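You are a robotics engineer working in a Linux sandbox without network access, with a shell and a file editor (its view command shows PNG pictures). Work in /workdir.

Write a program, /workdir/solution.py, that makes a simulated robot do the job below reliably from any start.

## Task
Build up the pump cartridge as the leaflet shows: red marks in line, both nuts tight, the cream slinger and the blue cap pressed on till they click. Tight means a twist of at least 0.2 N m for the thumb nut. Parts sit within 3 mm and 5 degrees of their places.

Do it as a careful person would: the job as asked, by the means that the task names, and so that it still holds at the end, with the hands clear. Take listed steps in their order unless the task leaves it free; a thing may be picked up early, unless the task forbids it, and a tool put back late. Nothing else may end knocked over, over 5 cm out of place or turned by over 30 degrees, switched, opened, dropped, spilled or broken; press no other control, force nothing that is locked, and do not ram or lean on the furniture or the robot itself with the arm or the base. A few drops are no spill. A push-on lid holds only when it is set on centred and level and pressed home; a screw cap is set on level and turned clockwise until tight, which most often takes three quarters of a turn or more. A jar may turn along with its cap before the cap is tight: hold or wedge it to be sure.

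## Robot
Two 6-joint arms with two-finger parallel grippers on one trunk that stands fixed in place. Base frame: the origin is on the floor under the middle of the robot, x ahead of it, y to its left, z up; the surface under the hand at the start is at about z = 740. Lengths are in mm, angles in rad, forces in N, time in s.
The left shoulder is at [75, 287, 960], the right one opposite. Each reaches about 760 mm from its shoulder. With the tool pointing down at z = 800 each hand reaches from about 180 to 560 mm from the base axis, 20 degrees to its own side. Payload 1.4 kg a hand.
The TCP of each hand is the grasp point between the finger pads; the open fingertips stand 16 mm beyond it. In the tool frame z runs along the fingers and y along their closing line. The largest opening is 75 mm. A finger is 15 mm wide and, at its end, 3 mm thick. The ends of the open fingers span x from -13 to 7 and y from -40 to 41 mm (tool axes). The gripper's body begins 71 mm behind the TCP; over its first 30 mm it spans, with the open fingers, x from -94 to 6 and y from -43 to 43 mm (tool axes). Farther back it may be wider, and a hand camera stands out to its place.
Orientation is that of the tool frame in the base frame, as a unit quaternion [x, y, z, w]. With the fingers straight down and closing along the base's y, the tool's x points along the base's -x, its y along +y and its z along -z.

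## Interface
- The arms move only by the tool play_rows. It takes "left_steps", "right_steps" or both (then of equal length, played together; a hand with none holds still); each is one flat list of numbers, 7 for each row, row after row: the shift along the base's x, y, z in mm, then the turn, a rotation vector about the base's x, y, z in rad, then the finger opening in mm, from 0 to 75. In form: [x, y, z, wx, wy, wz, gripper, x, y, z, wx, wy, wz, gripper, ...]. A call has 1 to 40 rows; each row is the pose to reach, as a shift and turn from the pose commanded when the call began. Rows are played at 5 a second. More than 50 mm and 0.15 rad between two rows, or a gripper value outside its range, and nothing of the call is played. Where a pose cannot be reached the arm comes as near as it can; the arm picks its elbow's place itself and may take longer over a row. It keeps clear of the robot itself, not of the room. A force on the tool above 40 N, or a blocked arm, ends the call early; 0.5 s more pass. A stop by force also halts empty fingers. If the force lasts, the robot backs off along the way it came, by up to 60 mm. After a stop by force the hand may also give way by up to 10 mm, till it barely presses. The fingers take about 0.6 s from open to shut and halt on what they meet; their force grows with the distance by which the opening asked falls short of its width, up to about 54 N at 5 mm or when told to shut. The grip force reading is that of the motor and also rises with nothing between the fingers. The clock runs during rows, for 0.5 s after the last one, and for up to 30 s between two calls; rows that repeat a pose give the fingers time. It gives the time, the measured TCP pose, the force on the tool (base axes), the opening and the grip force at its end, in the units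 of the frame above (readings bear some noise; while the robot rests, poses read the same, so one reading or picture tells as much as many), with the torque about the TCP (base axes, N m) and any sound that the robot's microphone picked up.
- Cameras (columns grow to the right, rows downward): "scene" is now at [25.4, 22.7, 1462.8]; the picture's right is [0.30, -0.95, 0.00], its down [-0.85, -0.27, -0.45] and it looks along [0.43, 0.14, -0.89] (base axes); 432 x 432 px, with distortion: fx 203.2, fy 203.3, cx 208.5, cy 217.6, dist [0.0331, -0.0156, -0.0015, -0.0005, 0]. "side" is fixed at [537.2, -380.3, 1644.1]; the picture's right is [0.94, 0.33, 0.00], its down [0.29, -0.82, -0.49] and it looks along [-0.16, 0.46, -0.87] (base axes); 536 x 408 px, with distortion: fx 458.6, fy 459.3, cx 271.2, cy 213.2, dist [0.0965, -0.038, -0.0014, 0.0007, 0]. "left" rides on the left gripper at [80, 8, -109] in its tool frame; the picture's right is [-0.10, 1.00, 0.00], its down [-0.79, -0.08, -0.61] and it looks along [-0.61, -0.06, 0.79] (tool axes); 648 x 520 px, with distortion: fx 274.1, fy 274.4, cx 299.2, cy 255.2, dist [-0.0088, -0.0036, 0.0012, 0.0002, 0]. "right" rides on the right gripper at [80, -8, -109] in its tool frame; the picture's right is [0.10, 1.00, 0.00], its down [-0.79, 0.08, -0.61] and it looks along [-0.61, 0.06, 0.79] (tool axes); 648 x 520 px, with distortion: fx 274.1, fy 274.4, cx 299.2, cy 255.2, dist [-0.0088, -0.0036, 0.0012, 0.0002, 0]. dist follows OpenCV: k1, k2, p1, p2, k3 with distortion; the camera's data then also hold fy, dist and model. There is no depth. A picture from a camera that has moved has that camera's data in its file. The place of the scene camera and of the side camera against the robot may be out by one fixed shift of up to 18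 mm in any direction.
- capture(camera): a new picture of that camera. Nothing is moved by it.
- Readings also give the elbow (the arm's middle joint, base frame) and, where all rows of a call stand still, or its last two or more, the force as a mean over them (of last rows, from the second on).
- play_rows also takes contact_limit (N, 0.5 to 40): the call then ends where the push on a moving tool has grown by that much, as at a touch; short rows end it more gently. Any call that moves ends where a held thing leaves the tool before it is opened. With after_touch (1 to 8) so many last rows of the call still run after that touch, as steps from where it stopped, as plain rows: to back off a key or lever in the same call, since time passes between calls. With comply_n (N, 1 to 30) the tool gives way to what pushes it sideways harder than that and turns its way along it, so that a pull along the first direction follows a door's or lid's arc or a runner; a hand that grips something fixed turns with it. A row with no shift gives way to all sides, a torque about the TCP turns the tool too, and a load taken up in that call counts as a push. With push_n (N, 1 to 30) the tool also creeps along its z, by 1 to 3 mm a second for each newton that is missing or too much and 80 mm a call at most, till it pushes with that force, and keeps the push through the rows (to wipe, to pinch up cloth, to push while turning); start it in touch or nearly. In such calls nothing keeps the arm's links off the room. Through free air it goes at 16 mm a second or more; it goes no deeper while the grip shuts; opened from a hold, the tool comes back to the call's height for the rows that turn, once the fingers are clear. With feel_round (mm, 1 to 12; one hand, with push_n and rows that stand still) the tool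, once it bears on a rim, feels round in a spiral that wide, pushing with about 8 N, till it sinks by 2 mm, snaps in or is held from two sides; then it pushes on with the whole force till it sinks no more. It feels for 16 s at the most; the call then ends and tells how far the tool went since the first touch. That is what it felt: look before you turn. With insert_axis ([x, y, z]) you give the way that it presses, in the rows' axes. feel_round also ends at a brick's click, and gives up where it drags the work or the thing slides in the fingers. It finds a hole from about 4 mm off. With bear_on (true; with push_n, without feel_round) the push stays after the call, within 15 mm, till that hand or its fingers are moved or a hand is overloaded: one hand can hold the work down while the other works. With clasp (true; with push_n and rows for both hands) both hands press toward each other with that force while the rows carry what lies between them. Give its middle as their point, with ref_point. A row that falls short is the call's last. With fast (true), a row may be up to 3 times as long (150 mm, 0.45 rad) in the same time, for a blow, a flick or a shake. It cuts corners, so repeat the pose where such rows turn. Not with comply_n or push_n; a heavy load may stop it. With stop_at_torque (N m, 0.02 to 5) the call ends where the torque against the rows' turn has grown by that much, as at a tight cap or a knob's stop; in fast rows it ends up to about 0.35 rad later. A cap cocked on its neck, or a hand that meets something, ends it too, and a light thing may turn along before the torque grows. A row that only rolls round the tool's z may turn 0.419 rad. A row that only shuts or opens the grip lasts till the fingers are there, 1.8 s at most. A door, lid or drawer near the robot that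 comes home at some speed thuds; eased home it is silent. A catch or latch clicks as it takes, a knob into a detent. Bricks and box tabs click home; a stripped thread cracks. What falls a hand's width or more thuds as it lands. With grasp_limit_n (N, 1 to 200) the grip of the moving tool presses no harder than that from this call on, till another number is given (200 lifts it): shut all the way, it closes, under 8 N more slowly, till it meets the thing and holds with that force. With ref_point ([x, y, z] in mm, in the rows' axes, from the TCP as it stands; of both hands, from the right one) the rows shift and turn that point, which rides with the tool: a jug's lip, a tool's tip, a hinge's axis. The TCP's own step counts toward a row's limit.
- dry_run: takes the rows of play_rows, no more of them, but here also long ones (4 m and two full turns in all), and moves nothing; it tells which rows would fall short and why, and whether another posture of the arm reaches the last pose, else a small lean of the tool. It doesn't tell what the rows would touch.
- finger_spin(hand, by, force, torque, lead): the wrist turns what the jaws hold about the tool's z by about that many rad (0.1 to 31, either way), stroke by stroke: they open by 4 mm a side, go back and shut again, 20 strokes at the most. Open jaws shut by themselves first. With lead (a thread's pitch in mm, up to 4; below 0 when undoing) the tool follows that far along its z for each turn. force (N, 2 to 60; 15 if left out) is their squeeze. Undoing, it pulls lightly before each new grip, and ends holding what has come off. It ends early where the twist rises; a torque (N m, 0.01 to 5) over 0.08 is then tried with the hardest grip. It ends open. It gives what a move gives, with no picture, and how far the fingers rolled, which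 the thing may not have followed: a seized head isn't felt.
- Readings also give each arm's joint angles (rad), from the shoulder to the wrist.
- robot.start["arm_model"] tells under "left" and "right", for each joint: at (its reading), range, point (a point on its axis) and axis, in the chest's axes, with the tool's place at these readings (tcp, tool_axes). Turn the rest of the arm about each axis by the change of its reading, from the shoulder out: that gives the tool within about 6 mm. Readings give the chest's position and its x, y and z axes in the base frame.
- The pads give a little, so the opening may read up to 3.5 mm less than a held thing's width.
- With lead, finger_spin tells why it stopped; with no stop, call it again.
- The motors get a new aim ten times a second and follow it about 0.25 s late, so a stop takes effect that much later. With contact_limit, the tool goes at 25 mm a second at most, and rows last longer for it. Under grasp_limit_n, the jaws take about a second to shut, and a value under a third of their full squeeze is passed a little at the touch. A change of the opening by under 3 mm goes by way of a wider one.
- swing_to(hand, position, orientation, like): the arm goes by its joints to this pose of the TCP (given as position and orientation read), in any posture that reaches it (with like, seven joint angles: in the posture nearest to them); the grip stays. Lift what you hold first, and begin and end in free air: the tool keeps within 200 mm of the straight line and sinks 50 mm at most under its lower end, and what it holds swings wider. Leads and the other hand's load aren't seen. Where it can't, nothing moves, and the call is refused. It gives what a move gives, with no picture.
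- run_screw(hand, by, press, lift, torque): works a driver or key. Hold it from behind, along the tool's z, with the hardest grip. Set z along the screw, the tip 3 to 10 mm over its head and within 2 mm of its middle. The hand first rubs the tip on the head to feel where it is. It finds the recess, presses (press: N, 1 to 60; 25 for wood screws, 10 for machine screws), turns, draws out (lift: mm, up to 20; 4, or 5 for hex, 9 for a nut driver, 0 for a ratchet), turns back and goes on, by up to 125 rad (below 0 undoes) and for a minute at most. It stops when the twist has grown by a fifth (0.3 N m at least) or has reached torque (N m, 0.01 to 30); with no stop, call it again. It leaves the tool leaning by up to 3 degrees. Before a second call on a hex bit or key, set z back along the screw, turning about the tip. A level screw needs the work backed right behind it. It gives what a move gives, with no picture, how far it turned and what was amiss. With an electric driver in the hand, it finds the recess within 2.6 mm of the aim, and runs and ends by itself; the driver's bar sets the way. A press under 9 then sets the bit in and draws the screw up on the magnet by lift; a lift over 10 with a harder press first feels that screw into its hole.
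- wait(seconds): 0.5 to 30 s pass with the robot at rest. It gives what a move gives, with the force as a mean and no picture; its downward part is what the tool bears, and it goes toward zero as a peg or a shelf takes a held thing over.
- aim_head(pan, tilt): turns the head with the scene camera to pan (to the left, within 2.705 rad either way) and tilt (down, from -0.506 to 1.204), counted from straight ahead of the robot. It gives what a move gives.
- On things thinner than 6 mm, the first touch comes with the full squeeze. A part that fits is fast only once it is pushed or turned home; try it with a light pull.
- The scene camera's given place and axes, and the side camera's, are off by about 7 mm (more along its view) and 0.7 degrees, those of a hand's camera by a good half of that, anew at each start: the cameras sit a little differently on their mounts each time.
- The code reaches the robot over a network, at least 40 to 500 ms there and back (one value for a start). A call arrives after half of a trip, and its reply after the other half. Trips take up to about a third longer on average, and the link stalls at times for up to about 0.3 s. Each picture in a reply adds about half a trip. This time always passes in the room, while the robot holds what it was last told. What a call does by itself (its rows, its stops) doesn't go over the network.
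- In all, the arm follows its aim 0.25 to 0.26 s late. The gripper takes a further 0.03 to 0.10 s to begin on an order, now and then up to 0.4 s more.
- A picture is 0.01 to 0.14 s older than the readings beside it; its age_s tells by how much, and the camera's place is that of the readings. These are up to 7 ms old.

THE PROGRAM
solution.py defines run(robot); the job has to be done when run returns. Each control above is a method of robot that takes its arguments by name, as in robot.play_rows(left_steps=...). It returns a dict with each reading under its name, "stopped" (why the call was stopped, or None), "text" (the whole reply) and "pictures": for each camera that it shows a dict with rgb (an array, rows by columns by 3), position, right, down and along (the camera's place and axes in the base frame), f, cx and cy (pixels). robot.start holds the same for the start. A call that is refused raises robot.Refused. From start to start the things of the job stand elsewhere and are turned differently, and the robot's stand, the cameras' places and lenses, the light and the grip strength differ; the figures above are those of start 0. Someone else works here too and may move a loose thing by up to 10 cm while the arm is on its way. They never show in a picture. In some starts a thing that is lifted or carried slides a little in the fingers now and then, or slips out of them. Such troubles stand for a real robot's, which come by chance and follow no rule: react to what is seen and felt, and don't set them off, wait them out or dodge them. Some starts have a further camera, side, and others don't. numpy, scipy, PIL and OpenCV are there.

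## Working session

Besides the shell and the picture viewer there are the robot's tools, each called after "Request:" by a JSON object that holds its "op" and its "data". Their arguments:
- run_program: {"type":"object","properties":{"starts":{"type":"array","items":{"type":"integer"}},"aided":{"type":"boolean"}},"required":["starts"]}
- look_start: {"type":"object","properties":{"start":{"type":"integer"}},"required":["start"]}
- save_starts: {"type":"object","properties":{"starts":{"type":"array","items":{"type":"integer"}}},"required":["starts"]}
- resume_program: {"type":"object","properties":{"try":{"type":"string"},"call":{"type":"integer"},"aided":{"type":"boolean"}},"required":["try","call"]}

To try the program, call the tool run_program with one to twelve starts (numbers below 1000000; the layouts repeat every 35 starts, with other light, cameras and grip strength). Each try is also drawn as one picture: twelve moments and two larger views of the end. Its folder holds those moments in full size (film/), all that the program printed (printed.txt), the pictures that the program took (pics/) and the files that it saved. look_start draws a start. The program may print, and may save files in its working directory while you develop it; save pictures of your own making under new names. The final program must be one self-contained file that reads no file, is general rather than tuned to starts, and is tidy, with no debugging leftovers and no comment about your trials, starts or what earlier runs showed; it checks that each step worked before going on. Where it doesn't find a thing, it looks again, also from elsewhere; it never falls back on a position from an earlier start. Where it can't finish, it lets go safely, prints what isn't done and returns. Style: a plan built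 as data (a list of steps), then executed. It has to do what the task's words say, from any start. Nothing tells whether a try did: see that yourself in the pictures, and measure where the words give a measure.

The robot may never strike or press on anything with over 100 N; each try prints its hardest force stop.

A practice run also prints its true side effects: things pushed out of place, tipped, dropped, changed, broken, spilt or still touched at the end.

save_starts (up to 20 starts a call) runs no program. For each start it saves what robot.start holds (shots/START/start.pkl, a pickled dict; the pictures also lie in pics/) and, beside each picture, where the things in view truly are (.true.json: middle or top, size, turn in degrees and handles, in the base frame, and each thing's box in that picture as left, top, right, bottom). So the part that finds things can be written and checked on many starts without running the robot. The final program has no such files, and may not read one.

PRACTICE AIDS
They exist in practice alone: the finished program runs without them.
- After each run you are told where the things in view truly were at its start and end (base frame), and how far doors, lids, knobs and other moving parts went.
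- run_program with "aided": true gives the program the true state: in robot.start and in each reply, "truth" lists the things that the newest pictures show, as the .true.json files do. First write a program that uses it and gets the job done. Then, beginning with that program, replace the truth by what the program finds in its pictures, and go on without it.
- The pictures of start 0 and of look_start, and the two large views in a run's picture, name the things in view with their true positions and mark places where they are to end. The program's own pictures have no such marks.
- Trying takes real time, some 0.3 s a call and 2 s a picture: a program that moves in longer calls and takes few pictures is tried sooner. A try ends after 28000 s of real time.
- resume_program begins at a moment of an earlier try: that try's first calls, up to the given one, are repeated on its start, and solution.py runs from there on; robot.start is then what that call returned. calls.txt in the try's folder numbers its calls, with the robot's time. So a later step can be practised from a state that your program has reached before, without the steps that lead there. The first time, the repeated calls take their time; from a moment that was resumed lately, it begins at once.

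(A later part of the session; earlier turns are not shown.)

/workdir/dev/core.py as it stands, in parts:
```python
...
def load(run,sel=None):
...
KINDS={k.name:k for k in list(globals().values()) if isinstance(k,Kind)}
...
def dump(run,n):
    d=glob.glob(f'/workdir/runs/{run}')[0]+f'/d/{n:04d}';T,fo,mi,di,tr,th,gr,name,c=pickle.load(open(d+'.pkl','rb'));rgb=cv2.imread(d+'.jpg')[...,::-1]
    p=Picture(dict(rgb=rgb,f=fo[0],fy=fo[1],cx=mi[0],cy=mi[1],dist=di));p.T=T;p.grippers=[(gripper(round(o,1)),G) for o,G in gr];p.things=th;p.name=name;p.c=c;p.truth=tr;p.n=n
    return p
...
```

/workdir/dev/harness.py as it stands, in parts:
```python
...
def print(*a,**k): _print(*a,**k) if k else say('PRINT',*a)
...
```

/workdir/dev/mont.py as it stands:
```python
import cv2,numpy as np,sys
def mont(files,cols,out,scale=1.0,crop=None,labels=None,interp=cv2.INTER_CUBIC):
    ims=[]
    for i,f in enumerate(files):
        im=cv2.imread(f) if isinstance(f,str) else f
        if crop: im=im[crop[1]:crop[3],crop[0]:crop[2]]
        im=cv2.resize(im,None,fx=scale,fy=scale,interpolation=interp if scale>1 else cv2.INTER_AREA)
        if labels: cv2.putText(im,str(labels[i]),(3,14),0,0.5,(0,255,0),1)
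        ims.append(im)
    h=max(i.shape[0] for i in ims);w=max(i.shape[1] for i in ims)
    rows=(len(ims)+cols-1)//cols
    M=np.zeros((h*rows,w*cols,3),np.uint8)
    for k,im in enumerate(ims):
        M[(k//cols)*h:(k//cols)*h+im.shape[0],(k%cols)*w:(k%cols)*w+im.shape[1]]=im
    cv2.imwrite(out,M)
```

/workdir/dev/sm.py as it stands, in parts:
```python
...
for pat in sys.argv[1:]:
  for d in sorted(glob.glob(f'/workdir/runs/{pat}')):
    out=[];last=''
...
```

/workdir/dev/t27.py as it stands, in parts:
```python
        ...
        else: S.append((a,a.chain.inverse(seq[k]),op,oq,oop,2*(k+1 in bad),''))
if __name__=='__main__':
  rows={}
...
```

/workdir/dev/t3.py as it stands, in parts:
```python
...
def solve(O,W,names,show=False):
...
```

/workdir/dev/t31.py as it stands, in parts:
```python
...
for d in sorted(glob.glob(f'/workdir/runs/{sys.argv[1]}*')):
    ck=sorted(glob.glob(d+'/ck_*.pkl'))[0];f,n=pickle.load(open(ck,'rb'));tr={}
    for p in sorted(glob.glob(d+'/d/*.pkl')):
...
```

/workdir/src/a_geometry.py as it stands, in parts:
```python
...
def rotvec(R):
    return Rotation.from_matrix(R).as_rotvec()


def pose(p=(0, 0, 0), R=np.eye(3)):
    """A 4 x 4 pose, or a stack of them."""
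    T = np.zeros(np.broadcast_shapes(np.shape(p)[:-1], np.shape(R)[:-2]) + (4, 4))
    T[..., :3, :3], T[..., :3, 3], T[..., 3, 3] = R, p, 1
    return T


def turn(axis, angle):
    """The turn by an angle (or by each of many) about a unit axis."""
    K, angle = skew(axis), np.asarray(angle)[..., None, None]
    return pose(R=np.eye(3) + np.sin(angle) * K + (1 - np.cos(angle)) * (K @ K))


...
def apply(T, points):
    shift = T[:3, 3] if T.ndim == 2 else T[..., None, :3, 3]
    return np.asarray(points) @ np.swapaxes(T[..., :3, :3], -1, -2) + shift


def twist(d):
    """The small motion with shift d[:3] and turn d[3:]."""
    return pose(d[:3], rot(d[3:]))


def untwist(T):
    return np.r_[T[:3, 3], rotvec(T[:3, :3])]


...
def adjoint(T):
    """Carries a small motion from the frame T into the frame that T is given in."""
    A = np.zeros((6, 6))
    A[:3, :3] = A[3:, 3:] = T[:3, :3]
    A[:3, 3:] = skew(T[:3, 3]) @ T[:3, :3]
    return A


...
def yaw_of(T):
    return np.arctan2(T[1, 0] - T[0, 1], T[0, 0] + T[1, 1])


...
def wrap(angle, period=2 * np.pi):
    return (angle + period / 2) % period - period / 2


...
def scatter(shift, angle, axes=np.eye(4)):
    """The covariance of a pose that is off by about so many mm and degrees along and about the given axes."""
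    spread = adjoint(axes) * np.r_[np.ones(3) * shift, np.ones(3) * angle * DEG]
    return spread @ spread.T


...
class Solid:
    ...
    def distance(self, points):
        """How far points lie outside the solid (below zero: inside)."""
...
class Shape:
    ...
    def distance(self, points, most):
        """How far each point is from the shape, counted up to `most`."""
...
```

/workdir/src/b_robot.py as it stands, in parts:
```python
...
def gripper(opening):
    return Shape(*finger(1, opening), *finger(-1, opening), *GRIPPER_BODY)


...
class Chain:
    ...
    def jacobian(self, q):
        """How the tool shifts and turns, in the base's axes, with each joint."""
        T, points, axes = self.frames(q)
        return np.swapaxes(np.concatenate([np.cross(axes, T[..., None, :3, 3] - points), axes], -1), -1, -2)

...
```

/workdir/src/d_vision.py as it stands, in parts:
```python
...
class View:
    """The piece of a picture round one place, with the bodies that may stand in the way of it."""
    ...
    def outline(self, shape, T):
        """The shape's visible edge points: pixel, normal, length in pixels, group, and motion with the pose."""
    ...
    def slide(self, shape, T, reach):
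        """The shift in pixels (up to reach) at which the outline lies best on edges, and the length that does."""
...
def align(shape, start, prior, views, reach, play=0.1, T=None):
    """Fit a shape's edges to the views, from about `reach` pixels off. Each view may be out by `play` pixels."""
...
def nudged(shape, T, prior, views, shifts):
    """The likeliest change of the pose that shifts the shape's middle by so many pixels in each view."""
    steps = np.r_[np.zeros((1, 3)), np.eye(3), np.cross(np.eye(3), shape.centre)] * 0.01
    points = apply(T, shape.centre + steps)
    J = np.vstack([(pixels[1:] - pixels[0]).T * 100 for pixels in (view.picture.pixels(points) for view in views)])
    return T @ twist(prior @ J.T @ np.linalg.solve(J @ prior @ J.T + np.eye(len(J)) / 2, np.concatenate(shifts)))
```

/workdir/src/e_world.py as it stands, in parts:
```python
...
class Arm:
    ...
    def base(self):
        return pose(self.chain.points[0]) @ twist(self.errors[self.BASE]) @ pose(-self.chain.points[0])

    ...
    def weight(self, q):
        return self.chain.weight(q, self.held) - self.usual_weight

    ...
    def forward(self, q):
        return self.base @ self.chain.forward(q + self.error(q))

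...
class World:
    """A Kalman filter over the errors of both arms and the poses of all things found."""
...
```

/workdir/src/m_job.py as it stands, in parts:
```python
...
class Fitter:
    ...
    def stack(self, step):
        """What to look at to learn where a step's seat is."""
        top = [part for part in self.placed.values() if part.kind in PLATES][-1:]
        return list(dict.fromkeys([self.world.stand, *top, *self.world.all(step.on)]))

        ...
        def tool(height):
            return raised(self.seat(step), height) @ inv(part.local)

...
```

View /workdir/v/a.png

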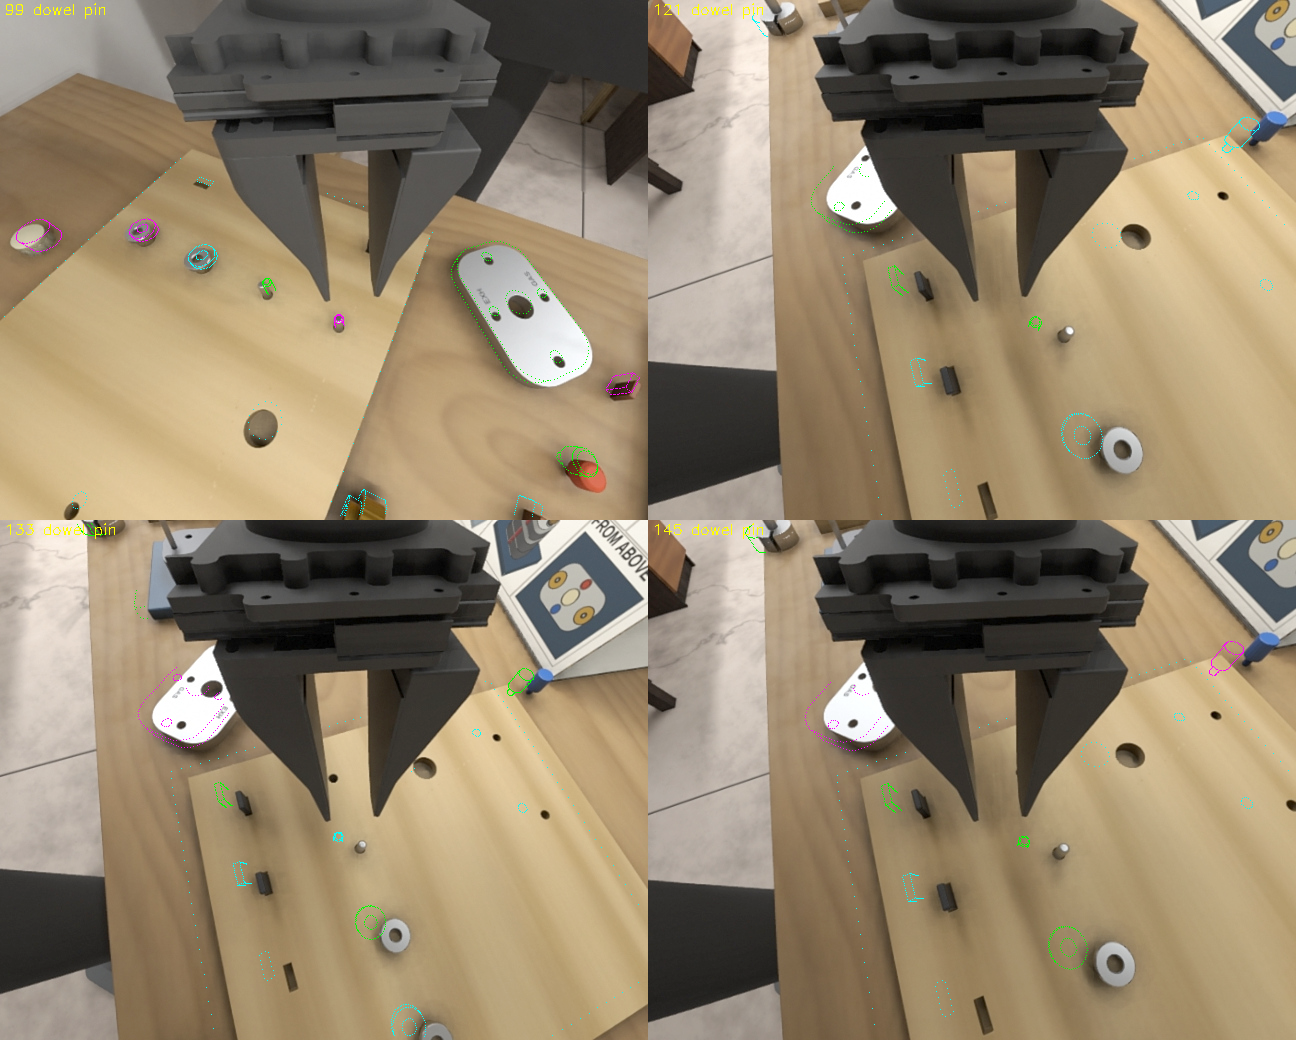

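```bash
cd /workdir/dev; sed -n 60,140p core.py; cat > t41.py <<'E'
from core import *
import core
for pat in sys.argv[1:]:
  for d in sorted(glob.glob(f'/workdir/runs/{pat}')):
    cks=sorted(glob.glob(d+'/ck_*.pkl'))
    for ck in (cks[0],cks[-1]):
        f,n=pickle.load(open(ck,'rb'));w=f.world
        for a in w.arms:
            e=a.errors;sd=np.sqrt(np.diag(w.doubt))[a.columns];c=untwist(inv(a.chain.mount)@a.camera.local)
            print(d[-3:],n,a.name[0],' | '.join(' '.join(f'{x:4.1f}' for x in (e/sd)[k:k+6]) for k in (0,6,12,18)),'cam',' '.join(f'{x:4.1f}' for x in c/np.repeat([1,DEG],3)))
E
python t41.py '030*171' '030*156' '030*143' '030*168' '030*174'
```

```text
import copyreg
KINDS={k.name:k for k in list(globals().values()) if isinstance(k,Kind)}
def _kind(n): return KINDS[n]
def _shape(n): return KINDS[n].shape
def _solids(s): return Shape(*s)
copyreg.pickle(Kind,lambda k:(_kind,(k.name,)))
copyreg.pickle(Shape,lambda s:next(((_shape,(k.name,)) for k in KINDS.values() if k.shape is s),None) or (gripper,(round(2*(s.solids[0].high[:,1].min()+.1),1),)))
def dump(run,n):
    d=glob.glob(f'/workdir/runs/{run}')[0]+f'/d/{n:04d}';T,fo,mi,di,tr,th,gr,name,c=pickle.load(open(d+'.pkl','rb'));rgb=cv2.imread(d+'.jpg')[...,::-1]
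    p=Picture(dict(rgb=rgb,f=fo[0],fy=fo[1],cx=mi[0],cy=mi[1],dist=di));p.T=T;p.grippers=[(gripper(round(o,1)),G) for o,G in gr];p.things=th;p.name=name;p.c=c;p.truth=tr;p.n=n
    return p
def plan_view(w,s=.42,extra=()):
    im=np.full((int(760*s),int(1300*s),3),255,'uint8');px=lambda p:np.round(np.c_[(800-p[:,1])*s,(860-p[:,0])*s]).astype(np.int32)
    for y in (300,-300):
        for r in (440,): cv2.circle(im,tuple(px(np.array([[60,y]]))[0].tolist()),int(r*s),(200,200,200))
    col={WOOD:(150,200,230),STEEL:(130,130,130),WHITE:(225,225,225),NAVY:(120,60,20),BLACK:(0,0,0),BROWN:(20,40,110),BRASS:(0,160,200),CREAM:(0,200,0),BLUE:(255,0,0),RED:(0,0,255)}
    for t in w.things: cv2.fillConvexPoly(im,cv2.convexHull(px(apply(t.T,t.shape.corners))),col[t.kind.colour])
    for sh,T in extra: cv2.polylines(im,[cv2.convexHull(px(apply(T,sh.corners)))],True,(255,0,255))
    return im
def layout(L):
    things,wall,bench=pickle.load(open('/workdir/dev/layouts.pkl','rb'))[L];w=World(None);w.wall,w.bench=wall,bench
    for n,T in things: w.add(KINDS[n],T,scatter(1,1))
    for a in w.arms: a.moved(rest_posture(a),30);a.stay()
    return w

def pictures_of(run,ns):
    d=glob.glob(f'/workdir/runs/{run}')[0];C=pickle.load(open(d+'/calls.pkl','rb'));w=World(None);P=[]
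    for n in ns:
        if not os.path.exists(f'{d}/d/{n:04d}.jpg'): continue
        p=dump(run,n);last={c[1]:c[3] for c in C if c[0]<n};gr=pickle.load(open(f'{d}/d/{n:04d}.pkl','rb'))[6]
        p.postures=[(last.get(a.name,rest_posture(a)),g[0]) for a,g in zip(w.arms,gr)];p.arm=w.arms[int(norm(gr[0][1][:3,3]-p.T[:3,3])>norm(gr[1][1][:3,3]-p.T[:3,3]))];P.append(p)
    return w,P
171 70 l  2.4 -2.0 -1.1  0.7 -1.9  0.3 | -0.6  1.7 -1.2  3.6  1.0  0.3 | -0.5 -0.3 -0.4  0.3 -0.5 -0.3 |  1.5 -0.1  1.2  2.0  1.7  1.5 cam  1.0  0.0  6.9  0.5  0.1  0.2
171 70 r -3.5 -0.9 -0.6 -0.0 -1.0  0.4 |  0.8 -0.2 -0.2 -1.2  0.4 -0.8 | -0.1 -0.1  0.1 -0.3  0.6 -0.0 |  1.5  0.2  1.5  0.8  1.4  1.5 cam  1.2 -0.9 -4.9  0.0 -0.2 -0.5
171 308 l  2.5 -2.3 -1.4  0.7 -1.9  0.3 | -0.5  1.3 -0.8  3.6  1.0  0.3 | -0.2  0.3 -0.1  0.3 -0.2 -0.1 |  1.5 -0.1  0.5  2.1  1.8  1.5 cam  1.1  0.1  6.3  0.4  0.1  0.2
171 308 r -4.1 -1.3  0.4  0.1 -1.1  0.4 |  0.8  0.3  0.0 -1.5  0.4 -0.8 | -0.3 -0.0  0.1 -0.1 -0.1 -0.1 |  1.5  0.1  1.0  1.1  1.8  1.5 cam  1.3 -1.3 -4.7 -0.1 -0.2 -0.5
156 145 l -2.8  0.3  1.2  0.2 -1.6 -0.4 |  0.8  1.1 -0.3 -3.1  0.1  0.7 | -0.5 -0.7 -0.2  0.5  0.2 -0.2 |  1.5  0.2 -0.3  2.2  1.6  1.5 cam -2.3  1.3 -2.3  0.4  0.0 -0.2
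156 145 r  1.1  0.3 -0.1  0.5 -1.3 -0.6 | -1.2  0.9 -0.5  0.8 -0.4 -2.0 | -0.6 -0.3  0.5  0.2 -0.2 -0.0 |  1.5  0.3  1.1  1.7  1.7  1.5 cam -0.1 -1.2 -5.4  0.2 -0.0 -0.2
156 494 l -2.8  0.5  1.0  0.2 -1.7 -0.4 |  0.8  1.0 -0.5 -2.9  0.1  0.7 | -0.4 -0.3  0.0  0.4  0.1 -0.0 |  1.5  0.2 -0.3  2.1  2.1  1.6 cam -2.2  1.2 -2.0  0.3 -0.0 -0.2
156 494 r  1.4  0.6  0.2  0.3 -1.3 -0.6 | -1.2  0.8 -0.3  0.7 -0.5 -2.0 | -0.4  0.2  0.1 -0.0 -0.6 -0.0 |  1.5  0.0  0.8  1.0  1.9  1.5 cam -0.2 -1.6 -5.7  0.0  0.0 -0.2
143 51 l  1.9  0.3  0.1  0.1 -1.6  0.2 | -0.4  0.3  0.8  1.6 -0.5  0.9 |  0.5  0.3  0.7  0.3  0.0  0.3 |  1.5  0.5  0.0  3.6  1.8  1.5 cam  2.3 -1.7 -0.1  0.1  0.3 -0.4
143 51 r -1.9 -1.4  0.3 -0.1 -1.3  0.1 |  0.2  0.2  0.4 -0.7 -0.2 -0.0 | -0.2  0.1  0.3 -0.7 -0.2  0.1 |  1.5  0.2  0.8  1.4  1.6  1.5 cam  1.1 -0.4  2.6 -0.2  0.2  0.2
143 765 l  1.1  0.2  0.7  0.0 -1.9  0.2 | -0.5  1.0  0.5  1.4 -0.5  0.9 |  0.0  0.7  0.8  1.1 -0.1  0.0 |  1.5  0.1  0.4  3.3  2.3  1.5 cam  2.3 -1.9 -0.0 -0.0  0.3 -0.4
143 765 r -1.9 -1.3  1.0  0.0 -1.4  0.1 |  0.2  0.2  1.2 -1.0 -0.2  0.0 |  0.2  0.8  0.1  0.1 -0.2 -0.0 |  1.5 -0.2  0.8  1.5  2.2  1.6 cam  1.0 -0.5  2.5 -0.3  0.2  0.2
168 71 l -0.9  0.2  0.2 -0.0 -1.2  0.1 | -0.2  0.9 -0.9 -0.3 -0.1 -2.8 | -0.3 -0.6 -0.1 -1.4 -0.4  0.0 |  1.5  0.4  0.1  1.8  1.6  1.5 cam  1.1  1.6 -3.1 -0.1  0.3 -0.1
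168 71 r  0.8  0.7 -0.3  0.2 -0.0  0.2 |  0.5 -0.2 -0.6  0.3  0.5  0.1 | -0.5 -0.4  1.2 -0.2  0.0 -0.1 |  1.5  0.9  1.2  1.6  1.6  1.5 cam  2.0 -0.1  7.9  0.4 -0.1  0.1
168 1018 l -0.5  0.2  0.9  0.1 -1.2  0.1 | -0.3  0.8 -0.2 -0.8 -0.0 -2.7 |  0.0  0.1  0.7  0.8  0.1  0.0 |  1.5  0.2  0.0  2.9  2.1  1.6 cam  1.5  1.5 -2.8 -0.2  0.2 -0.1
168 1018 r  1.7  0.9  1.0 -0.1 -0.7  0.2 |  0.3  0.4  0.3 -0.4  0.4 -0.1 | -0.4 -0.6 -0.1  0.1 -0.4  0.1 |  1.5  0.2  0.2  1.9  1.9  1.5 cam  2.0 -0.1  5.0  0.2 -0.1  0.1
174 57 l  0.4  0.1  0.4 -0.0 -1.1  0.4 | -0.7  0.9 -0.2  1.3 -0.7 -1.9 | -0.3 -0.4  0.5 -0.7 -0.4 -0.5 |  1.5  0.3  1.3  1.8  1.6  1.5 cam  1.3 -3.8  8.5  0.2  0.2 -0.0
174 57 r -0.9 -0.7  0.0  0.0 -1.2  0.3 |  0.5  0.2  0.2 -0.7 -0.0  0.6 | -0.4  0.1  0.2 -0.2 -0.1  0.1 |  1.5  0.1  1.3  1.4  1.5  1.5 cam  1.3  1.0  7.5  0.1  0.0  0.1
174 887 l  0.7 -0.1 -0.1  0.3 -0.9  0.4 | -0.7  0.4 -0.2  1.4 -0.7 -2.1 |  0.0  0.2  0.6  0.2 -0.2 -0.0 |  1.5  0.3  0.2  1.9  2.4  1.6 cam  1.5 -3.9  7.9  0.1  0.2 -0.1
174 887 r -1.4 -0.9  0.6 -0.2 -1.2  0.2 |  0.5  0.3  0.2 -0.8 -0.1  0.6 | -0.2  0.5  0.4  0.1 -0.2 -0.0 |  1.5  0.1  0.5  1.7  2.2  1.5 cam  1.3  1.1  8.0  0.1 -0.0  0.1
```

```bash
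cd /workdir/dev; cat > t42.py <<'E'
"""collect camera-to-fixture fits with truth, for studying the arm errors"""
from core import *
NAMES={STAND:'cartridge stand',PARTS_TRAY:'small parts board',PLATE_TRAY:'plate'}
for pat in sys.argv[1:]:
  for d in sorted(glob.glob(f'/workdir/runs/{pat}')):
    run=d.split('/')[-1];C=pickle.load(open(d+'/calls.pkl','rb'));out=[]
    ns=sorted(int(f[-8:-4]) for f in glob.glob(d+'/d/*.jpg'))[:130];w=World(None);t0=time.time()
    for n in ns:
        p=dump(run,n);gr=pickle.load(open(f'{d}/d/{n:04d}.pkl','rb'))[6]
        arm=w.arms[int(norm(gr[0][1][:3,3]-p.T[:3,3])>norm(gr[1][1][:3,3]-p.T[:3,3]))]
        arm=w.arms[int(np.argmin([norm(untwist(inv(g[1]@a.chain.mount)@p.T)) for a,g in zip(w.arms,gr)]))]
        c=[c for c in C if c[0]<n and c[1]==arm.name][-1]
        th=[(KINDS[k],T) for k,T in p.things]
        if not th:
            f,_=pickle.load(open(sorted(glob.glob(d+'/ck_*.pkl'))[0],'rb'));a=getattr(f.world,arm.name);a.q=c[3];p.T=a.camera.T;th=[(t.kind,t.T) for t in f.world.things];p.grippers=[(gripper(2.),a.T)]
        for k,T in th:
            if k not in NAMES: continue
            if p.distance(T[:3,3])>480: continue
            v=View(p,apply(T,k.shape.centre),k.shape.radius+30,[(kk.shape,TT) for kk,TT in th if kk is not k]);pr=scatter(4,2)
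            if len(v.outline(k.shape,T)[0])<40: continue
            fit=align(k.shape,T,pr,[v],4)
            if fit.quality<.3:
                pr=scatter(10,2);g=nudged(k.shape,T,pr,[v],[v.slide(k.shape,T,50)[0]]);fit=align(k.shape,T,pr,[v],12,T=g)
            if fit.quality>.52: out.append((n,arm.name,c[3],c[7],k.name,inv(p.T)@fit.T,fit.information,T,[(t['name'],t['centre'],t['yaw']) for t in p.truth or [] if 'stand' in t['name'] or 'board' in t['name'] or 'tray' in t['name']]))
    pickle.dump(out,open(f'/tmp/fits_{run}.pkl','wb'));print(run,len(out),round(time.time()-t0),flush=True)
E
(python t42.py '030*171' '030*156' '030*14[34]' '030*15[258]' &  python t42.py '030*16[238]' '030*174' '028*13[0-2]'; wait); python -c "
import pickle
o=pickle.load(open('/tmp/fits_030_start171.pkl','rb'));print({str(t) for x in o for t in x[8]});print([(x[0],x[1][0],x[4][:6]) for x in o if 115<x[0]<160])"
```

```text
030_start171 172 4
030_start162 138 4
030_start156 174 4
030_start163 155 4
030_start143 185 5
030_start168 189 5
030_start144 163 4
030_start174 180 5
030_start152 209 5
028_start130 144 4
030_start155 203 5
028_start131 230 6
028_start132 148 4
030_start158 207 6
{"('cartridge stand', [606.0, 229.0, 794.0], -9.0)", "('cartridge stand', [469.0, 224.0, 794.0], -9.0)"}
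[(117, 'l', 'stand'), (117, 'l', 'plate '), (118, 'r', 'stand'), (118, 'r', 'parts '), (118, 'r', 'plate '), (121, 'l', 'parts '), (124, 'r', 'stand'), (124, 'r', 'parts '), (126, 'r', 'stand'), (128, 'r', 'stand'), (128, 'r', 'parts '), (130, 'r', 'parts '), (133, 'l', 'parts '), (136, 'r', 'parts '), (138, 'r', 'stand'), (138, 'r', 'parts '), (140, 'r', 'stand'), (140, 'r', 'parts '), (142, 'r', 'parts '), (145, 'l', 'parts '), (148, 'r', 'parts '), (150, 'r', 'stand'), (150, 'r', 'parts '), (152, 'r', 'stand'), (152, 'r', 'parts '), (154, 'r', 'parts '), (157, 'l', 'parts ')]
```

```bash
cd /workdir/dev; cat > t43.py <<'E'
"""fit arm error models to the collected fits"""
from core import *
def prep(path):
    o=[x for x in pickle.load(open(path,'rb')) if x[3] is None or KINDS[x[3]].mass<.02];w=World(None)
    keys={};D=[]
    for n,h,q,held,k,C,I,T,tr in o:
        st=[t for t in tr if 'stand' in t[0]]
        if k=='stand':
            if not st: continue
            key=(*st[0][1][:2],st[0][2]);init=(key[0],key[1],key[2]*DEG);sd=(.4,.4,.4*DEG)
            if abs(wrap(yaw_of(T)-init[2]))>1: continue
        else: key=k;init=(*T[:2,3],yaw_of(T));sd=(30,30,.1)
        keys.setdefault(key,(len(keys),init,sd));a=getattr(w,h)
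        cam=a.chain.forward(q)@a.chain.mount;tool=a.chain.forward(q)
        J=adjoint(inv(cam@C)@tool)@np.kron(np.eye(2),tool[:3,:3].T)@a.chain.jacobian(q)*a.PLAY
        S=np.linalg.inv(I+np.linalg.inv(scatter(30,20)))+J@J.T+scatter(.15,.1)
        D.append((n,h=='right',q,C,np.linalg.cholesky(np.linalg.inv(S)).T,keys[key][0]))
    return w,keys,[np.array(c) for c in zip(*D)]
def fit(w,keys,D,sd,mean=None):
    n,h,q,C,L,ki=D;m=len(sd);f0=np.array([v[1] for v in keys.values()]);fs=np.array([v[2] for v in keys.values()])
    mean=np.zeros(m) if mean is None else mean
    W=[a.weight(q[h==k]) for k,a in enumerate(w.arms)]
    def res(x):
        F=f0+x[2*m:].reshape(-1,3)*fs;FT=pose(np.c_[F[:,:2],np.full(len(F),740.)])@turn(Z,F[:,2]);r=np.zeros((len(n),6))
        for k,a in enumerate(w.arms):
            e=x[k*m:k*m+m]*sd+mean;s=h==k;a.errors[:6]=e[:6];dq=q[s]-MID_POSTURE
            T=a.base@a.chain.forward(q[s]+e[6:12]+e[12:18]*dq+e[18:24]*W[k]+e[36:42]*dq**2)@twist(e[24:30])@a.chain.mount@twist(e[30:36])
            E=inv(T@C[s])@FT[ki[s]];r[s]=np.c_[E[:,:3,3],rotvec(E[:,:3,:3])]
        return (L@r[...,None])[...,0]
    x=np.zeros(2*m+f0.size);wt=np.ones(len(n))
    for it in range(6):
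        r=res(x);J=np.stack([(res(x+1e-3*e)-r)/1e-3 for e in np.eye(len(x))],-1)
        if it>1: wt=1/np.sqrt(1+(r**2).sum(1)/40)
        A=(J*wt[:,None,None]).reshape(-1,len(x));H=A.T@A+np.eye(len(x));x=x-np.linalg.solve(H,A.T@(r*wt[:,None]).ravel()+x)
    r=res(x);c=(r**2).sum(1);ev=(40*np.log1p(c/40)).sum()+x@x+np.linalg.slogdet(H)[1]
    return x[:2*m].reshape(2,m)*sd+mean,np.sqrt(np.diag(np.linalg.inv(H)))[:2*m].reshape(2,m)*sd,c,ev
U=np.r_[np.repeat([1,DEG],3),np.full(6,DEG),np.full(6,.01),np.full(6,.001),np.repeat([1,DEG],3),np.repeat([1,DEG],3),np.full(6,.01)]
def show(e): return ' | '.join(' '.join(f'{x:5.1f}' for x in (e/U)[k:k+6]) for k in range(0,42,6) if np.abs(e[k:k+6]).max()>1e-5)
NOW=np.r_[np.repeat([4,.01],3),np.repeat([.02,.035],3),np.repeat([.01,.004],6),np.full(6,1e-9),3,2,4,np.full(3,.3*DEG),np.full(6,1e-9)]
MEAN=np.zeros(42);MEAN[18:24]=.006
if __name__=='__main__':
  for path in sorted(glob.glob('/tmp/fits_*.pkl')):
    P=prep(path);sd=NOW.copy();_,_,c0,ev0=fit(*P,sd,MEAN)
    sd[:3]=40;sd[6:12]=.1;e,s,c,ev=fit(*P,sd,MEAN)
    print(path[-7:-4],len(c),'chi',c0.mean().round(1),c.mean().round(1),'ev',round(ev0),round(ev))
    for k in (0,1): print('  ',show(e[k]))
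  print('  ',show(s[0]))
E
python t43.py
```

```text
130 134 chi 5.5 5.5 ev 1010 1029
    -0.6  -0.4   2.2   0.1  -1.1  -0.0 |   0.1   1.4  -0.0  -0.7  -0.0  -1.2 |  -0.1  -0.8   0.8   0.7  -0.2  -0.0 |   6.0   2.5   0.5   8.8   6.9   6.0 |   1.7  -1.2   1.4   0.1  -0.0  -0.1
    22.4  -6.0  -8.4  -0.3  -0.8  -0.0 |  -0.3   0.3  -0.1   6.0  -0.8   3.8 |  -0.6  -0.5  -0.4  -0.4  -0.1  -0.1 |   6.0   1.5  -1.4   6.5   6.2   6.0 |  -3.4   3.6   1.9  -0.0   0.2   0.2
131 200 chi 4.2 4.2 ev 1114 1168
     1.9   0.6   1.9   0.1  -1.3   0.0 |  -0.6   1.5  -0.0   0.4  -1.4  -1.0 |   0.0  -1.4   0.8   0.3  -0.5   0.0 |   6.0   3.3   1.0   8.5   7.9   5.9 |   1.7  -1.2  -9.5   0.3  -0.0  -0.1
    -2.6   0.2  -2.3   0.1  -1.1   0.0 |   0.3   0.6   0.2  -1.0   0.8  -0.9 |   0.3  -1.4  -0.1  -0.3  -0.0  -0.1 |   6.0   3.3  -3.2   7.3   6.3   6.3 |   4.0   0.9   5.2   0.3   0.2   0.1
132 137 chi 2.9 2.9 ev 709 752
    -3.2  -0.4   3.0   0.0  -1.4   0.0 |  -0.2   1.1   0.4  -1.1  -0.4   0.3 |   0.2  -0.6   0.6   0.5  -0.3   0.0 |   6.0   2.4  -0.5   9.4   8.2   6.3 |  -0.3  -1.9  -4.3   0.2   0.0   0.0
   -11.5  -2.2  -1.1  -0.1  -1.0   0.0 |   0.4   0.0   0.7  -3.4   1.2   2.6 |  -0.0  -0.6  -0.3  -0.1   0.1   0.0 |   6.0   1.1   0.4   6.5   7.6   5.8 |  -2.1  -0.6   6.7  -0.0  -0.1   0.0
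143 167 chi 4.0 4.0 ev 925 966
    12.3   3.9   0.5   0.0  -1.2   0.0 |  -0.2   1.4  -0.1   3.4  -1.0   2.2 |  -0.2  -0.4   0.6   0.3  -0.6  -0.0 |   6.0   1.9   0.5  10.4   5.1   5.9 |   3.3  -1.6  -0.2  -0.1  -0.0  -0.1
    -4.0  -2.5   1.3  -0.0  -0.8  -0.0 |  -0.1   0.2   0.9  -1.7  -0.5   0.2 |  -0.2  -0.3   0.1   0.3  -0.3   0.0 |   6.0   1.2  -0.4   7.4   7.2   6.0 |   1.0   1.1   2.0  -0.3   0.2   0.2
144 148 chi 4.5 4.5 ev 976 1009
     8.1   5.1   0.1   0.3  -0.5   0.0 |  -0.7   0.7  -0.4   2.6  -3.1   0.2 |   0.1   0.0   0.5   0.3  -0.1  -0.0 |   6.0   1.2   0.6   8.2   8.4   6.2 |  -2.1  -3.3   0.5  -0.1  -0.2  -0.1
    13.1  -3.6  -2.6  -0.2  -0.4  -0.0 |  -0.2   0.6  -0.3   3.7  -0.9   0.8 |  -0.7   0.1  -0.1   0.1  -0.3  -0.1 |   6.0  -0.2   3.1   6.2   5.2   6.0 |   0.1   2.2  -5.9   0.6  -0.3  -0.2
152 180 chi 4.6 4.6 ev 1069 1096
    14.9  -1.9   0.3  -0.1  -1.1   0.0 |  -0.6   1.2   0.2   3.9  -0.1   0.3 |  -0.1   0.4   0.7   1.0  -0.1  -0.0 |   6.0   0.9   0.5  13.3   7.6   6.2 |  -6.4  -2.5   3.6  -0.3  -0.1   0.1
    -9.9  -6.1   2.9  -0.1  -1.0  -0.0 |  -0.5   1.1   0.3  -3.4  -3.0  -0.5 |   0.1   0.2   0.2   0.3  -0.3  -0.0 |   6.0   0.4   0.6   7.0   5.2   6.0 |  -1.0   1.7  -2.3  -0.0   0.0   0.1
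155 193 chi 4.3 4.3 ev 1047 1101
     2.7   2.5   1.0   0.2  -0.7   0.0 |  -0.3   0.6   0.3   0.6  -1.3   1.8 |   0.2   0.5   0.4   0.6  -0.1   0.0 |   6.0   0.3   0.8   9.3   8.4   6.2 |   3.0  -2.1   0.1  -0.1   0.0  -0.1
    -2.0  -3.3  -1.0  -0.2  -0.3  -0.0 |  -0.6   0.1   0.0   0.1  -1.9   1.0 |  -0.5  -0.2   0.1   0.2  -0.3  -0.2 |   6.0   0.7   1.8   5.3   5.8   6.0 |  -2.0   3.5  -0.3  -0.3  -0.1  -0.0
156 165 chi 14.8 14.8 ev 1307 1301
   -28.4  -2.1   4.1   0.2  -0.9   0.0 |  -0.3   1.1  -0.4  -5.8   0.1   1.6 |  -0.4  -1.1   0.0   0.4  -0.4  -0.0 |   6.0   1.8  -1.0   7.9   6.6   6.4 |  -1.7   1.2  -2.0   0.2  -0.1  -0.1
     5.4  -0.6  -1.0   0.0  -0.6  -0.0 |  -0.2   0.3   0.4   1.3  -1.0  -4.1 |  -0.2  -0.3   0.1   0.2  -0.3   0.0 |   6.0   1.0   3.1   4.8   6.7   6.1 |   0.4  -0.5  -6.1  -0.0  -0.1  -0.1
158 185 chi 4.9 4.9 ev 1097 1130
     1.8   3.3   0.6   0.0  -1.0  -0.0 |   0.1   0.8   0.2   0.5  -0.7   2.0 |   0.1   0.1   0.8   0.7  -0.4   0.0 |   6.0   1.6   1.0  10.0   6.5   6.1 |   1.5   2.2   3.1   0.3   0.0  -0.0
    16.0   3.6  -4.5  -0.5  -1.0   0.0 |   0.1   0.3   0.5   4.1   1.0  -3.2 |  -0.4  -1.8  -0.6  -0.1  -0.9  -0.1 |   6.0   1.5  -2.6  10.1   6.1   5.8 |  -2.7  -0.2  -3.0  -0.4  -0.2  -0.1
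162 124 chi 3.7 3.7 ev 708 760
     1.6  -3.3   1.1  -0.1  -0.7  -0.0 |   0.5   0.7   0.1   0.3   2.2  -0.3 |   0.1   0.1   0.4   0.4  -0.2  -0.0 |   6.0   1.1   0.8   7.6   7.7   6.1 |  -0.9   2.5   0.2  -0.1  -0.2  -0.2
     6.8  -0.2  -1.9  -0.1  -0.7   0.0 |   0.5   0.0   0.4   0.9   0.6  -0.7 |   0.2  -0.8   0.1   0.3  -0.4   0.0 |   6.0   2.2  -0.5   7.6   7.4   5.7 |   2.9   3.4   2.6  -0.1   0.1  -0.0
163 139 chi 3.7 3.7 ev 821 863
     8.9  -4.6  -0.2  -0.1  -1.3   0.0 |  -0.1   1.5  -0.3   2.5   0.9  -3.0 |  -0.0   0.4   0.5   0.2  -0.3   0.0 |   6.0   0.4   3.7   5.1   6.8   6.3 |   3.6  -2.7  -5.8   0.3   0.1   0.0
    -2.2   2.4  -0.6   0.4  -1.4   0.0 |   1.0   0.7   0.6  -1.3   3.5  -0.1 |   0.0   1.0   0.1   0.2  -0.2   0.1 |   6.0  -0.5   1.7   6.0   6.1   6.1 |  -0.5   3.7  -7.4  -0.1  -0.0  -0.0
168 169 chi 4.8 4.8 ev 1041 1088
    -6.8  -4.4   3.4   0.1  -0.7   0.0 |  -0.2   0.9  -0.0  -1.7  -0.1  -5.1 |   0.1  -0.2   0.8   1.1  -0.3  -0.0 |   6.0   1.7   0.1   9.7   6.0   6.1 |   2.0   2.5  -2.9  -0.2   0.1   0.0
    -0.1   1.4  -0.5  -0.0  -0.3   0.0 |   0.1  -0.2   0.3  -0.2   0.8  -0.3 |   0.1  -0.4  -0.0   0.1  -0.4   0.1 |   6.0   1.2  -0.0   8.6   5.8   5.7 |   1.4   1.3   4.7   0.3  -0.0  -0.0
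171 158 chi 25.0 25.1 ev 1563 1552
    23.7  -3.7  -6.8   0.3  -1.2  -0.0 |   0.4   1.6  -1.1   7.5   2.1   0.6 |  -0.4  -0.7  -0.2  -0.1  -0.5   0.0 |   6.0   1.1   1.6   5.2   5.0   6.3 |   1.4   0.7   6.9   0.4   0.1   0.0
   -15.4  -0.1   3.1   0.0  -0.6   0.0 |   0.0   0.8  -0.2  -3.1   0.9  -1.7 |  -0.5  -0.2   0.3   0.2  -0.3  -0.0 |   6.0   0.6   2.5   6.6   6.3   6.3 |   1.7  -0.7  -4.5  -0.2  -0.3  -0.3
174 159 chi 3.2 3.2 ev 816 859
     9.0  -1.3  -2.7   0.2  -0.5   0.0 |  -0.4   0.4  -0.4   3.1  -1.5  -4.0 |  -0.0   0.1   0.5   0.4  -0.3   0.1 |   6.0   1.3  -0.7   8.2   7.0   6.1 |   1.9  -2.8   7.2   0.0   0.1   0.0
    -5.4  -3.3  -0.4  -0.1  -0.6   0.0 |   0.1   0.1   0.5  -1.6  -0.2   1.4 |  -0.1   0.2   0.2   0.1  -0.3   0.0 |   6.0   0.8   1.3   5.6   5.7   5.9 |   1.1   2.8   7.0   0.1   0.1   0.0
     1.1   1.8   0.8   0.0   0.1   0.6 |   0.6   0.1   0.2   0.1   0.1   0.3 |   0.1   0.5   0.2   0.2   0.3   0.1 |   4.0   0.8   1.4   2.2   3.8   4.0 |   0.6   0.3   0.3   0.0   0.2   0.2
```

```bash
cd /workdir/dev; cat > t44.py <<'E'
from t43 import *
for r in sys.argv[1:]:
    w,keys,D=P=prep(glob.glob(f'/tmp/fits_*{r}.pkl')[0]);sd=NOW.copy();sd[:3]=40;sd[6:12]=.1;e,s,c,ev=fit(*P,sd,MEAN)
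    n,h,q,C,L,ki=D
    for k in np.flatnonzero(c>25): print(r,n[k],'lr'[int(h[k])],list(keys)[ki[k]],q[k].round(2),w.arms[int(h[k])].chain.weight(q[k]).round(2),round(c[k]))
    for name,sl,v in (('tool shift',slice(24,27),20),('tool rot',slice(27,30),.1),('gain',slice(12,18),.1),('flex',slice(18,24),.05),('quad',slice(36,42),.05)):
        s2=sd.copy();s2[sl]=v;e,s,c,ev2=fit(*P,s2,MEAN);print(name,round(ev2-ev),c.mean().round(1),(e[0]/U)[sl].round(1))
E
python t44.py 171 156 130
```

```text
171 3 l (606.0, 229.0, -9.0) [ 0.68  0.22  1.89  0.94  1.54 -0.36] [ 0.    6.82  4.97  0.1  -0.    0.  ] 32
171 15 l plate tray [-0.74  0.96  0.61  1.32  1.53 -0.19] [ 0.   12.31  5.34  0.38  0.02  0.  ] 70
171 60 l parts tray [0.39 1.23 0.57 0.7  1.14 0.64] [ 0.   14.09  6.08  0.98  0.27 -0.04] 145
171 117 l (469.0, 224.0, -9.0) [-0.05  0.56  1.5   0.96  1.35  1.63] [ 0.    9.7   5.14  0.21  0.22 -0.01] 26
171 121 l parts tray [0.58 1.25 0.61 1.15 1.27 1.9 ] [ 0.   13.41  5.34  0.25  0.27 -0.  ] 713
171 133 l parts tray [0.59 1.21 0.58 1.09 1.26 1.9 ] [ 0.   13.52  5.55  0.46  0.27 -0.01] 647
171 145 l parts tray [0.59 1.26 0.58 1.15 1.27 1.9 ] [ 0.   13.48  5.38  0.28  0.27 -0.  ] 947
171 157 l parts tray [0.58 1.24 0.57 1.11 1.26 1.9 ] [ 0.   13.54  5.5   0.4   0.27 -0.01] 814
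tool shift 18 25.1 [-4.8  0.9  4.8]
tool rot 21 25.1 [-0.1  0.4 -1. ]
gain 52 25.0 [-0.4 -1.  -0.2 -0.1 -0.5  0. ]
flex 29 25.1 [ 6.   1.   1.5  5.2 -0.4 36.4]
quad 30 22.5 [-0.3 -1.   1.1 -0.1 -0.1  0. ]
156 17 l (520.0, 303.0, 80.0) [-0.63  0.42  1.63  1.2   1.61 -0.44] [ 0.    8.18  4.68 -0.27 -0.05 -0.  ] 36
156 17 l plate tray [-0.63  0.42  1.63  1.2   1.61 -0.44] [ 0.    8.18  4.68 -0.27 -0.05 -0.  ] 63
156 19 l parts tray [0.06 0.19 1.96 1.17 1.56 0.06] [ 0.    6.02  4.44 -0.38  0.01  0.  ] 119
156 85 l plate tray [-0.75  1.04  0.47  1.4   1.52 -0.19] [ 0.   12.54  5.22  0.36  0.03 -0.  ] 210
156 87 l (520.0, 303.0, 80.0) [-0.64  0.43  1.6   1.2   1.6  -0.46] [ 0.    8.27  4.75 -0.22 -0.05 -0.  ] 1340
156 129 l parts tray [ 0.11  0.47  1.85  1.05  1.13 -1.36] [ 0.    7.93  4.04 -0.41  0.25 -0.02] 101
tool shift 20 14.8 [ 0.3 -1.7 -2.3]
tool rot 25 14.8 [0.1 0.3 1. ]
gain 51 14.8 [-0.4 -1.5  0.   0.4 -0.5 -0. ]
flex 27 14.9 [ 6.   1.9 -1.4  8.5  9.  38.2]
quad 58 14.9 [-0.  -0.1  0.4 -0.2  0.   0. ]
130 17 l plate tray [-0.63  0.43  1.59  1.21  1.61 -0.45] [ 0.    8.3   4.79 -0.21 -0.05 -0.  ] 29
130 77 r parts tray [-0.06  1.06  0.75  1.14  0.9  -1.69] [ 0.   12.86  5.42  0.32  0.39  0.02] 31
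130 103 l plate tray [-0.15 -0.35  2.91  0.    1.47  1.26] [ 0.    1.77  4.65  0.95  0.11 -0.03] 37
130 219 l (274.0, 169.0, -6.0) [ 0.3  -0.13  2.34  0.95  1.53  1.52] [ 0.    3.59  4.67 -0.03  0.1   0.  ] 29
tool shift 17 5.5 [-0.1  1.7  1.8]
tool rot 24 5.5 [ 0.1  0.1 -0.9]
gain 50 5.5 [-0.1 -1.3  0.9  0.8 -0.3 -0. ]
flex 26 5.5 [ 6.   2.6 -0.1 10.1 15.4  8.1]
quad 41 5.2 [ 0.1 -0.1  0.3 -0.6  0.2  0. ]
```

Request:
{"op": "save_starts", "data": {"starts": [171,156,130]}}

```text
shots/171: start.pkl, pics/000_scene.true.json, pics/000_right.true.json, pics/000_left.true.json, pics/000_side.true.json
shots/156: start.pkl, pics/000_scene.true.json, pics/000_right.true.json, pics/000_left.true.json, pics/000_side.true.json
shots/130: start.pkl, pics/000_scene.true.json, pics/000_right.true.json, pics/000_left.true.json, pics/000_side.true.json
```

```bash
cd /workdir/dev; cat > t45.py <<'E'
from core import *
w=World(None)
for s in ['171','156','130','0','1','2','26','5','6']:
    r=pickle.load(open(f'/workdir/shots/{s}/start.pkl','rb'))
    for a in w.arms:
        q=np.delete(r[a.name+'_joint angles'],2);T=a.chain.forward(q);R=Rotation.from_quat(r[a.name+'_orientation']).as_matrix()
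        print(s,a.name[0],r[a.name+'_position']-T[:3,3],rotvec(R@T[:3,:3].T)/DEG,np.array(r['arm_model'][a.name]['tcp'])-T[:3,3]+r['chest position'] if 'tcp' in r['arm_model'][a.name] else '')
print(r['arm_model']['left'])
E
python t45.py
```

```text
171 l [0.34 0.09 0.29] [-0.02 -0.03  0.11] [ 0.34 -0.01  0.19]
171 r [ 0.02 -0.35 -0.03] [-0.09 -0.05  0.06] [ 0.22 -0.25 -0.03]
156 l [-0.06 -0.05 -0.17] [-0.05 -0.01  0.11] [ 0.04  0.05 -0.17]
156 r [0.04 0.01 0.34] [-0.   -0.07  0.11] [0.24 0.01 0.24]
130 l [0.1  0.11 0.16] [-0.07 -0.06  0.  ] [0.   0.01 0.06]
130 r [-0.49  0.35  0.38] [-0.03 -0.04  0.17] [-0.39  0.25  0.18]
0 l [ 0.03 -0.2  -0.27] [ 0.01  0.04 -0.06] [ 0.03 -0.4  -0.07]
0 r [0.35 0.16 0.34] [ 0.09 -0.08  0.  ] [ 0.15 -0.14  0.14]
1 l [-0.09 -0.1   0.28] [ 0.   -0.09 -0.  ] [0.11 0.   0.18]
1 r [-0.19  0.06 -0.32] [-0.01  0.09  0.06] [ 0.01  0.16 -0.32]
2 l [-0.12 -0.29  0.02] [-0.03 -0.06  0.  ] [ 0.08 -0.49  0.32]
2 r [-0.09 -0.03  0.34] [ 0.    0.04 -0.  ] [ 0.11 -0.13  0.34]
26 l [-0.32 -0.15 -0.13] [-0.01  0.06  0.  ] [-0.42 -0.25 -0.23]
26 r [ 0.01  0.04 -0.54] [-0.03  0.11  0.06] [-0.19 -0.26 -0.64]
5 l [ 0.09  0.37 -0.25] [-0.05  0.04  0.11] [ 0.09  0.47 -0.25]
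5 r [ 0.08  0.21 -0.32] [ 0.03 -0.01  0.  ] [-0.02  0.31 -0.22]
6 l [ 0.21 -0.19 -0.34] [-0.06  0.08  0.  ] [ 0.21 -0.19 -0.24]
6 r [-0.58  0.17  0.31] [ 0.05 -0.01  0.17] [-0.38  0.07  0.31]
{'at': [0.45745, 0.13683, 0.0, 1.54828, 1.45508, 1.56556, 0.45658], 'range': [[-2.58309, 3.01942], [-1.53589, 2.05949], [0.0, 0.0], [0.03491, 3.05433], [-1.53589, 1.53589], [0.03491, 3.10669], [-2.05949, 2.05949]], 'point': [[60.0, 300.0, -40.9], [77.9, 291.1, 0.0], [77.9, 291.1, 0.0], [110.2, 275.2, 261.5], [334.8, 164.7, 293.2], [370.3, 147.3, 219.2], [334.8, 164.5, 183.9]], 'axis': [[0.0, 0.0, -1.0], [0.4416, 0.8972, 0.0], [0.0, 0.0, 0.0], [0.4416, 0.8972, 0.0], [0.4416, 0.8972, 0.0], [0.8972, -0.4416, 0.0013], [0.0012, 0.0053, 1.0]], 'slides': [False, False, False, False, False, False, False], 'tcp': [290.7, 163.9, 52.9], 'tool_axes': [[-1.0, 0.0008, 0.0012], [0.0008, 1.0, -0.0053], [-0.0012, -0.0053, -1.0]]}
```

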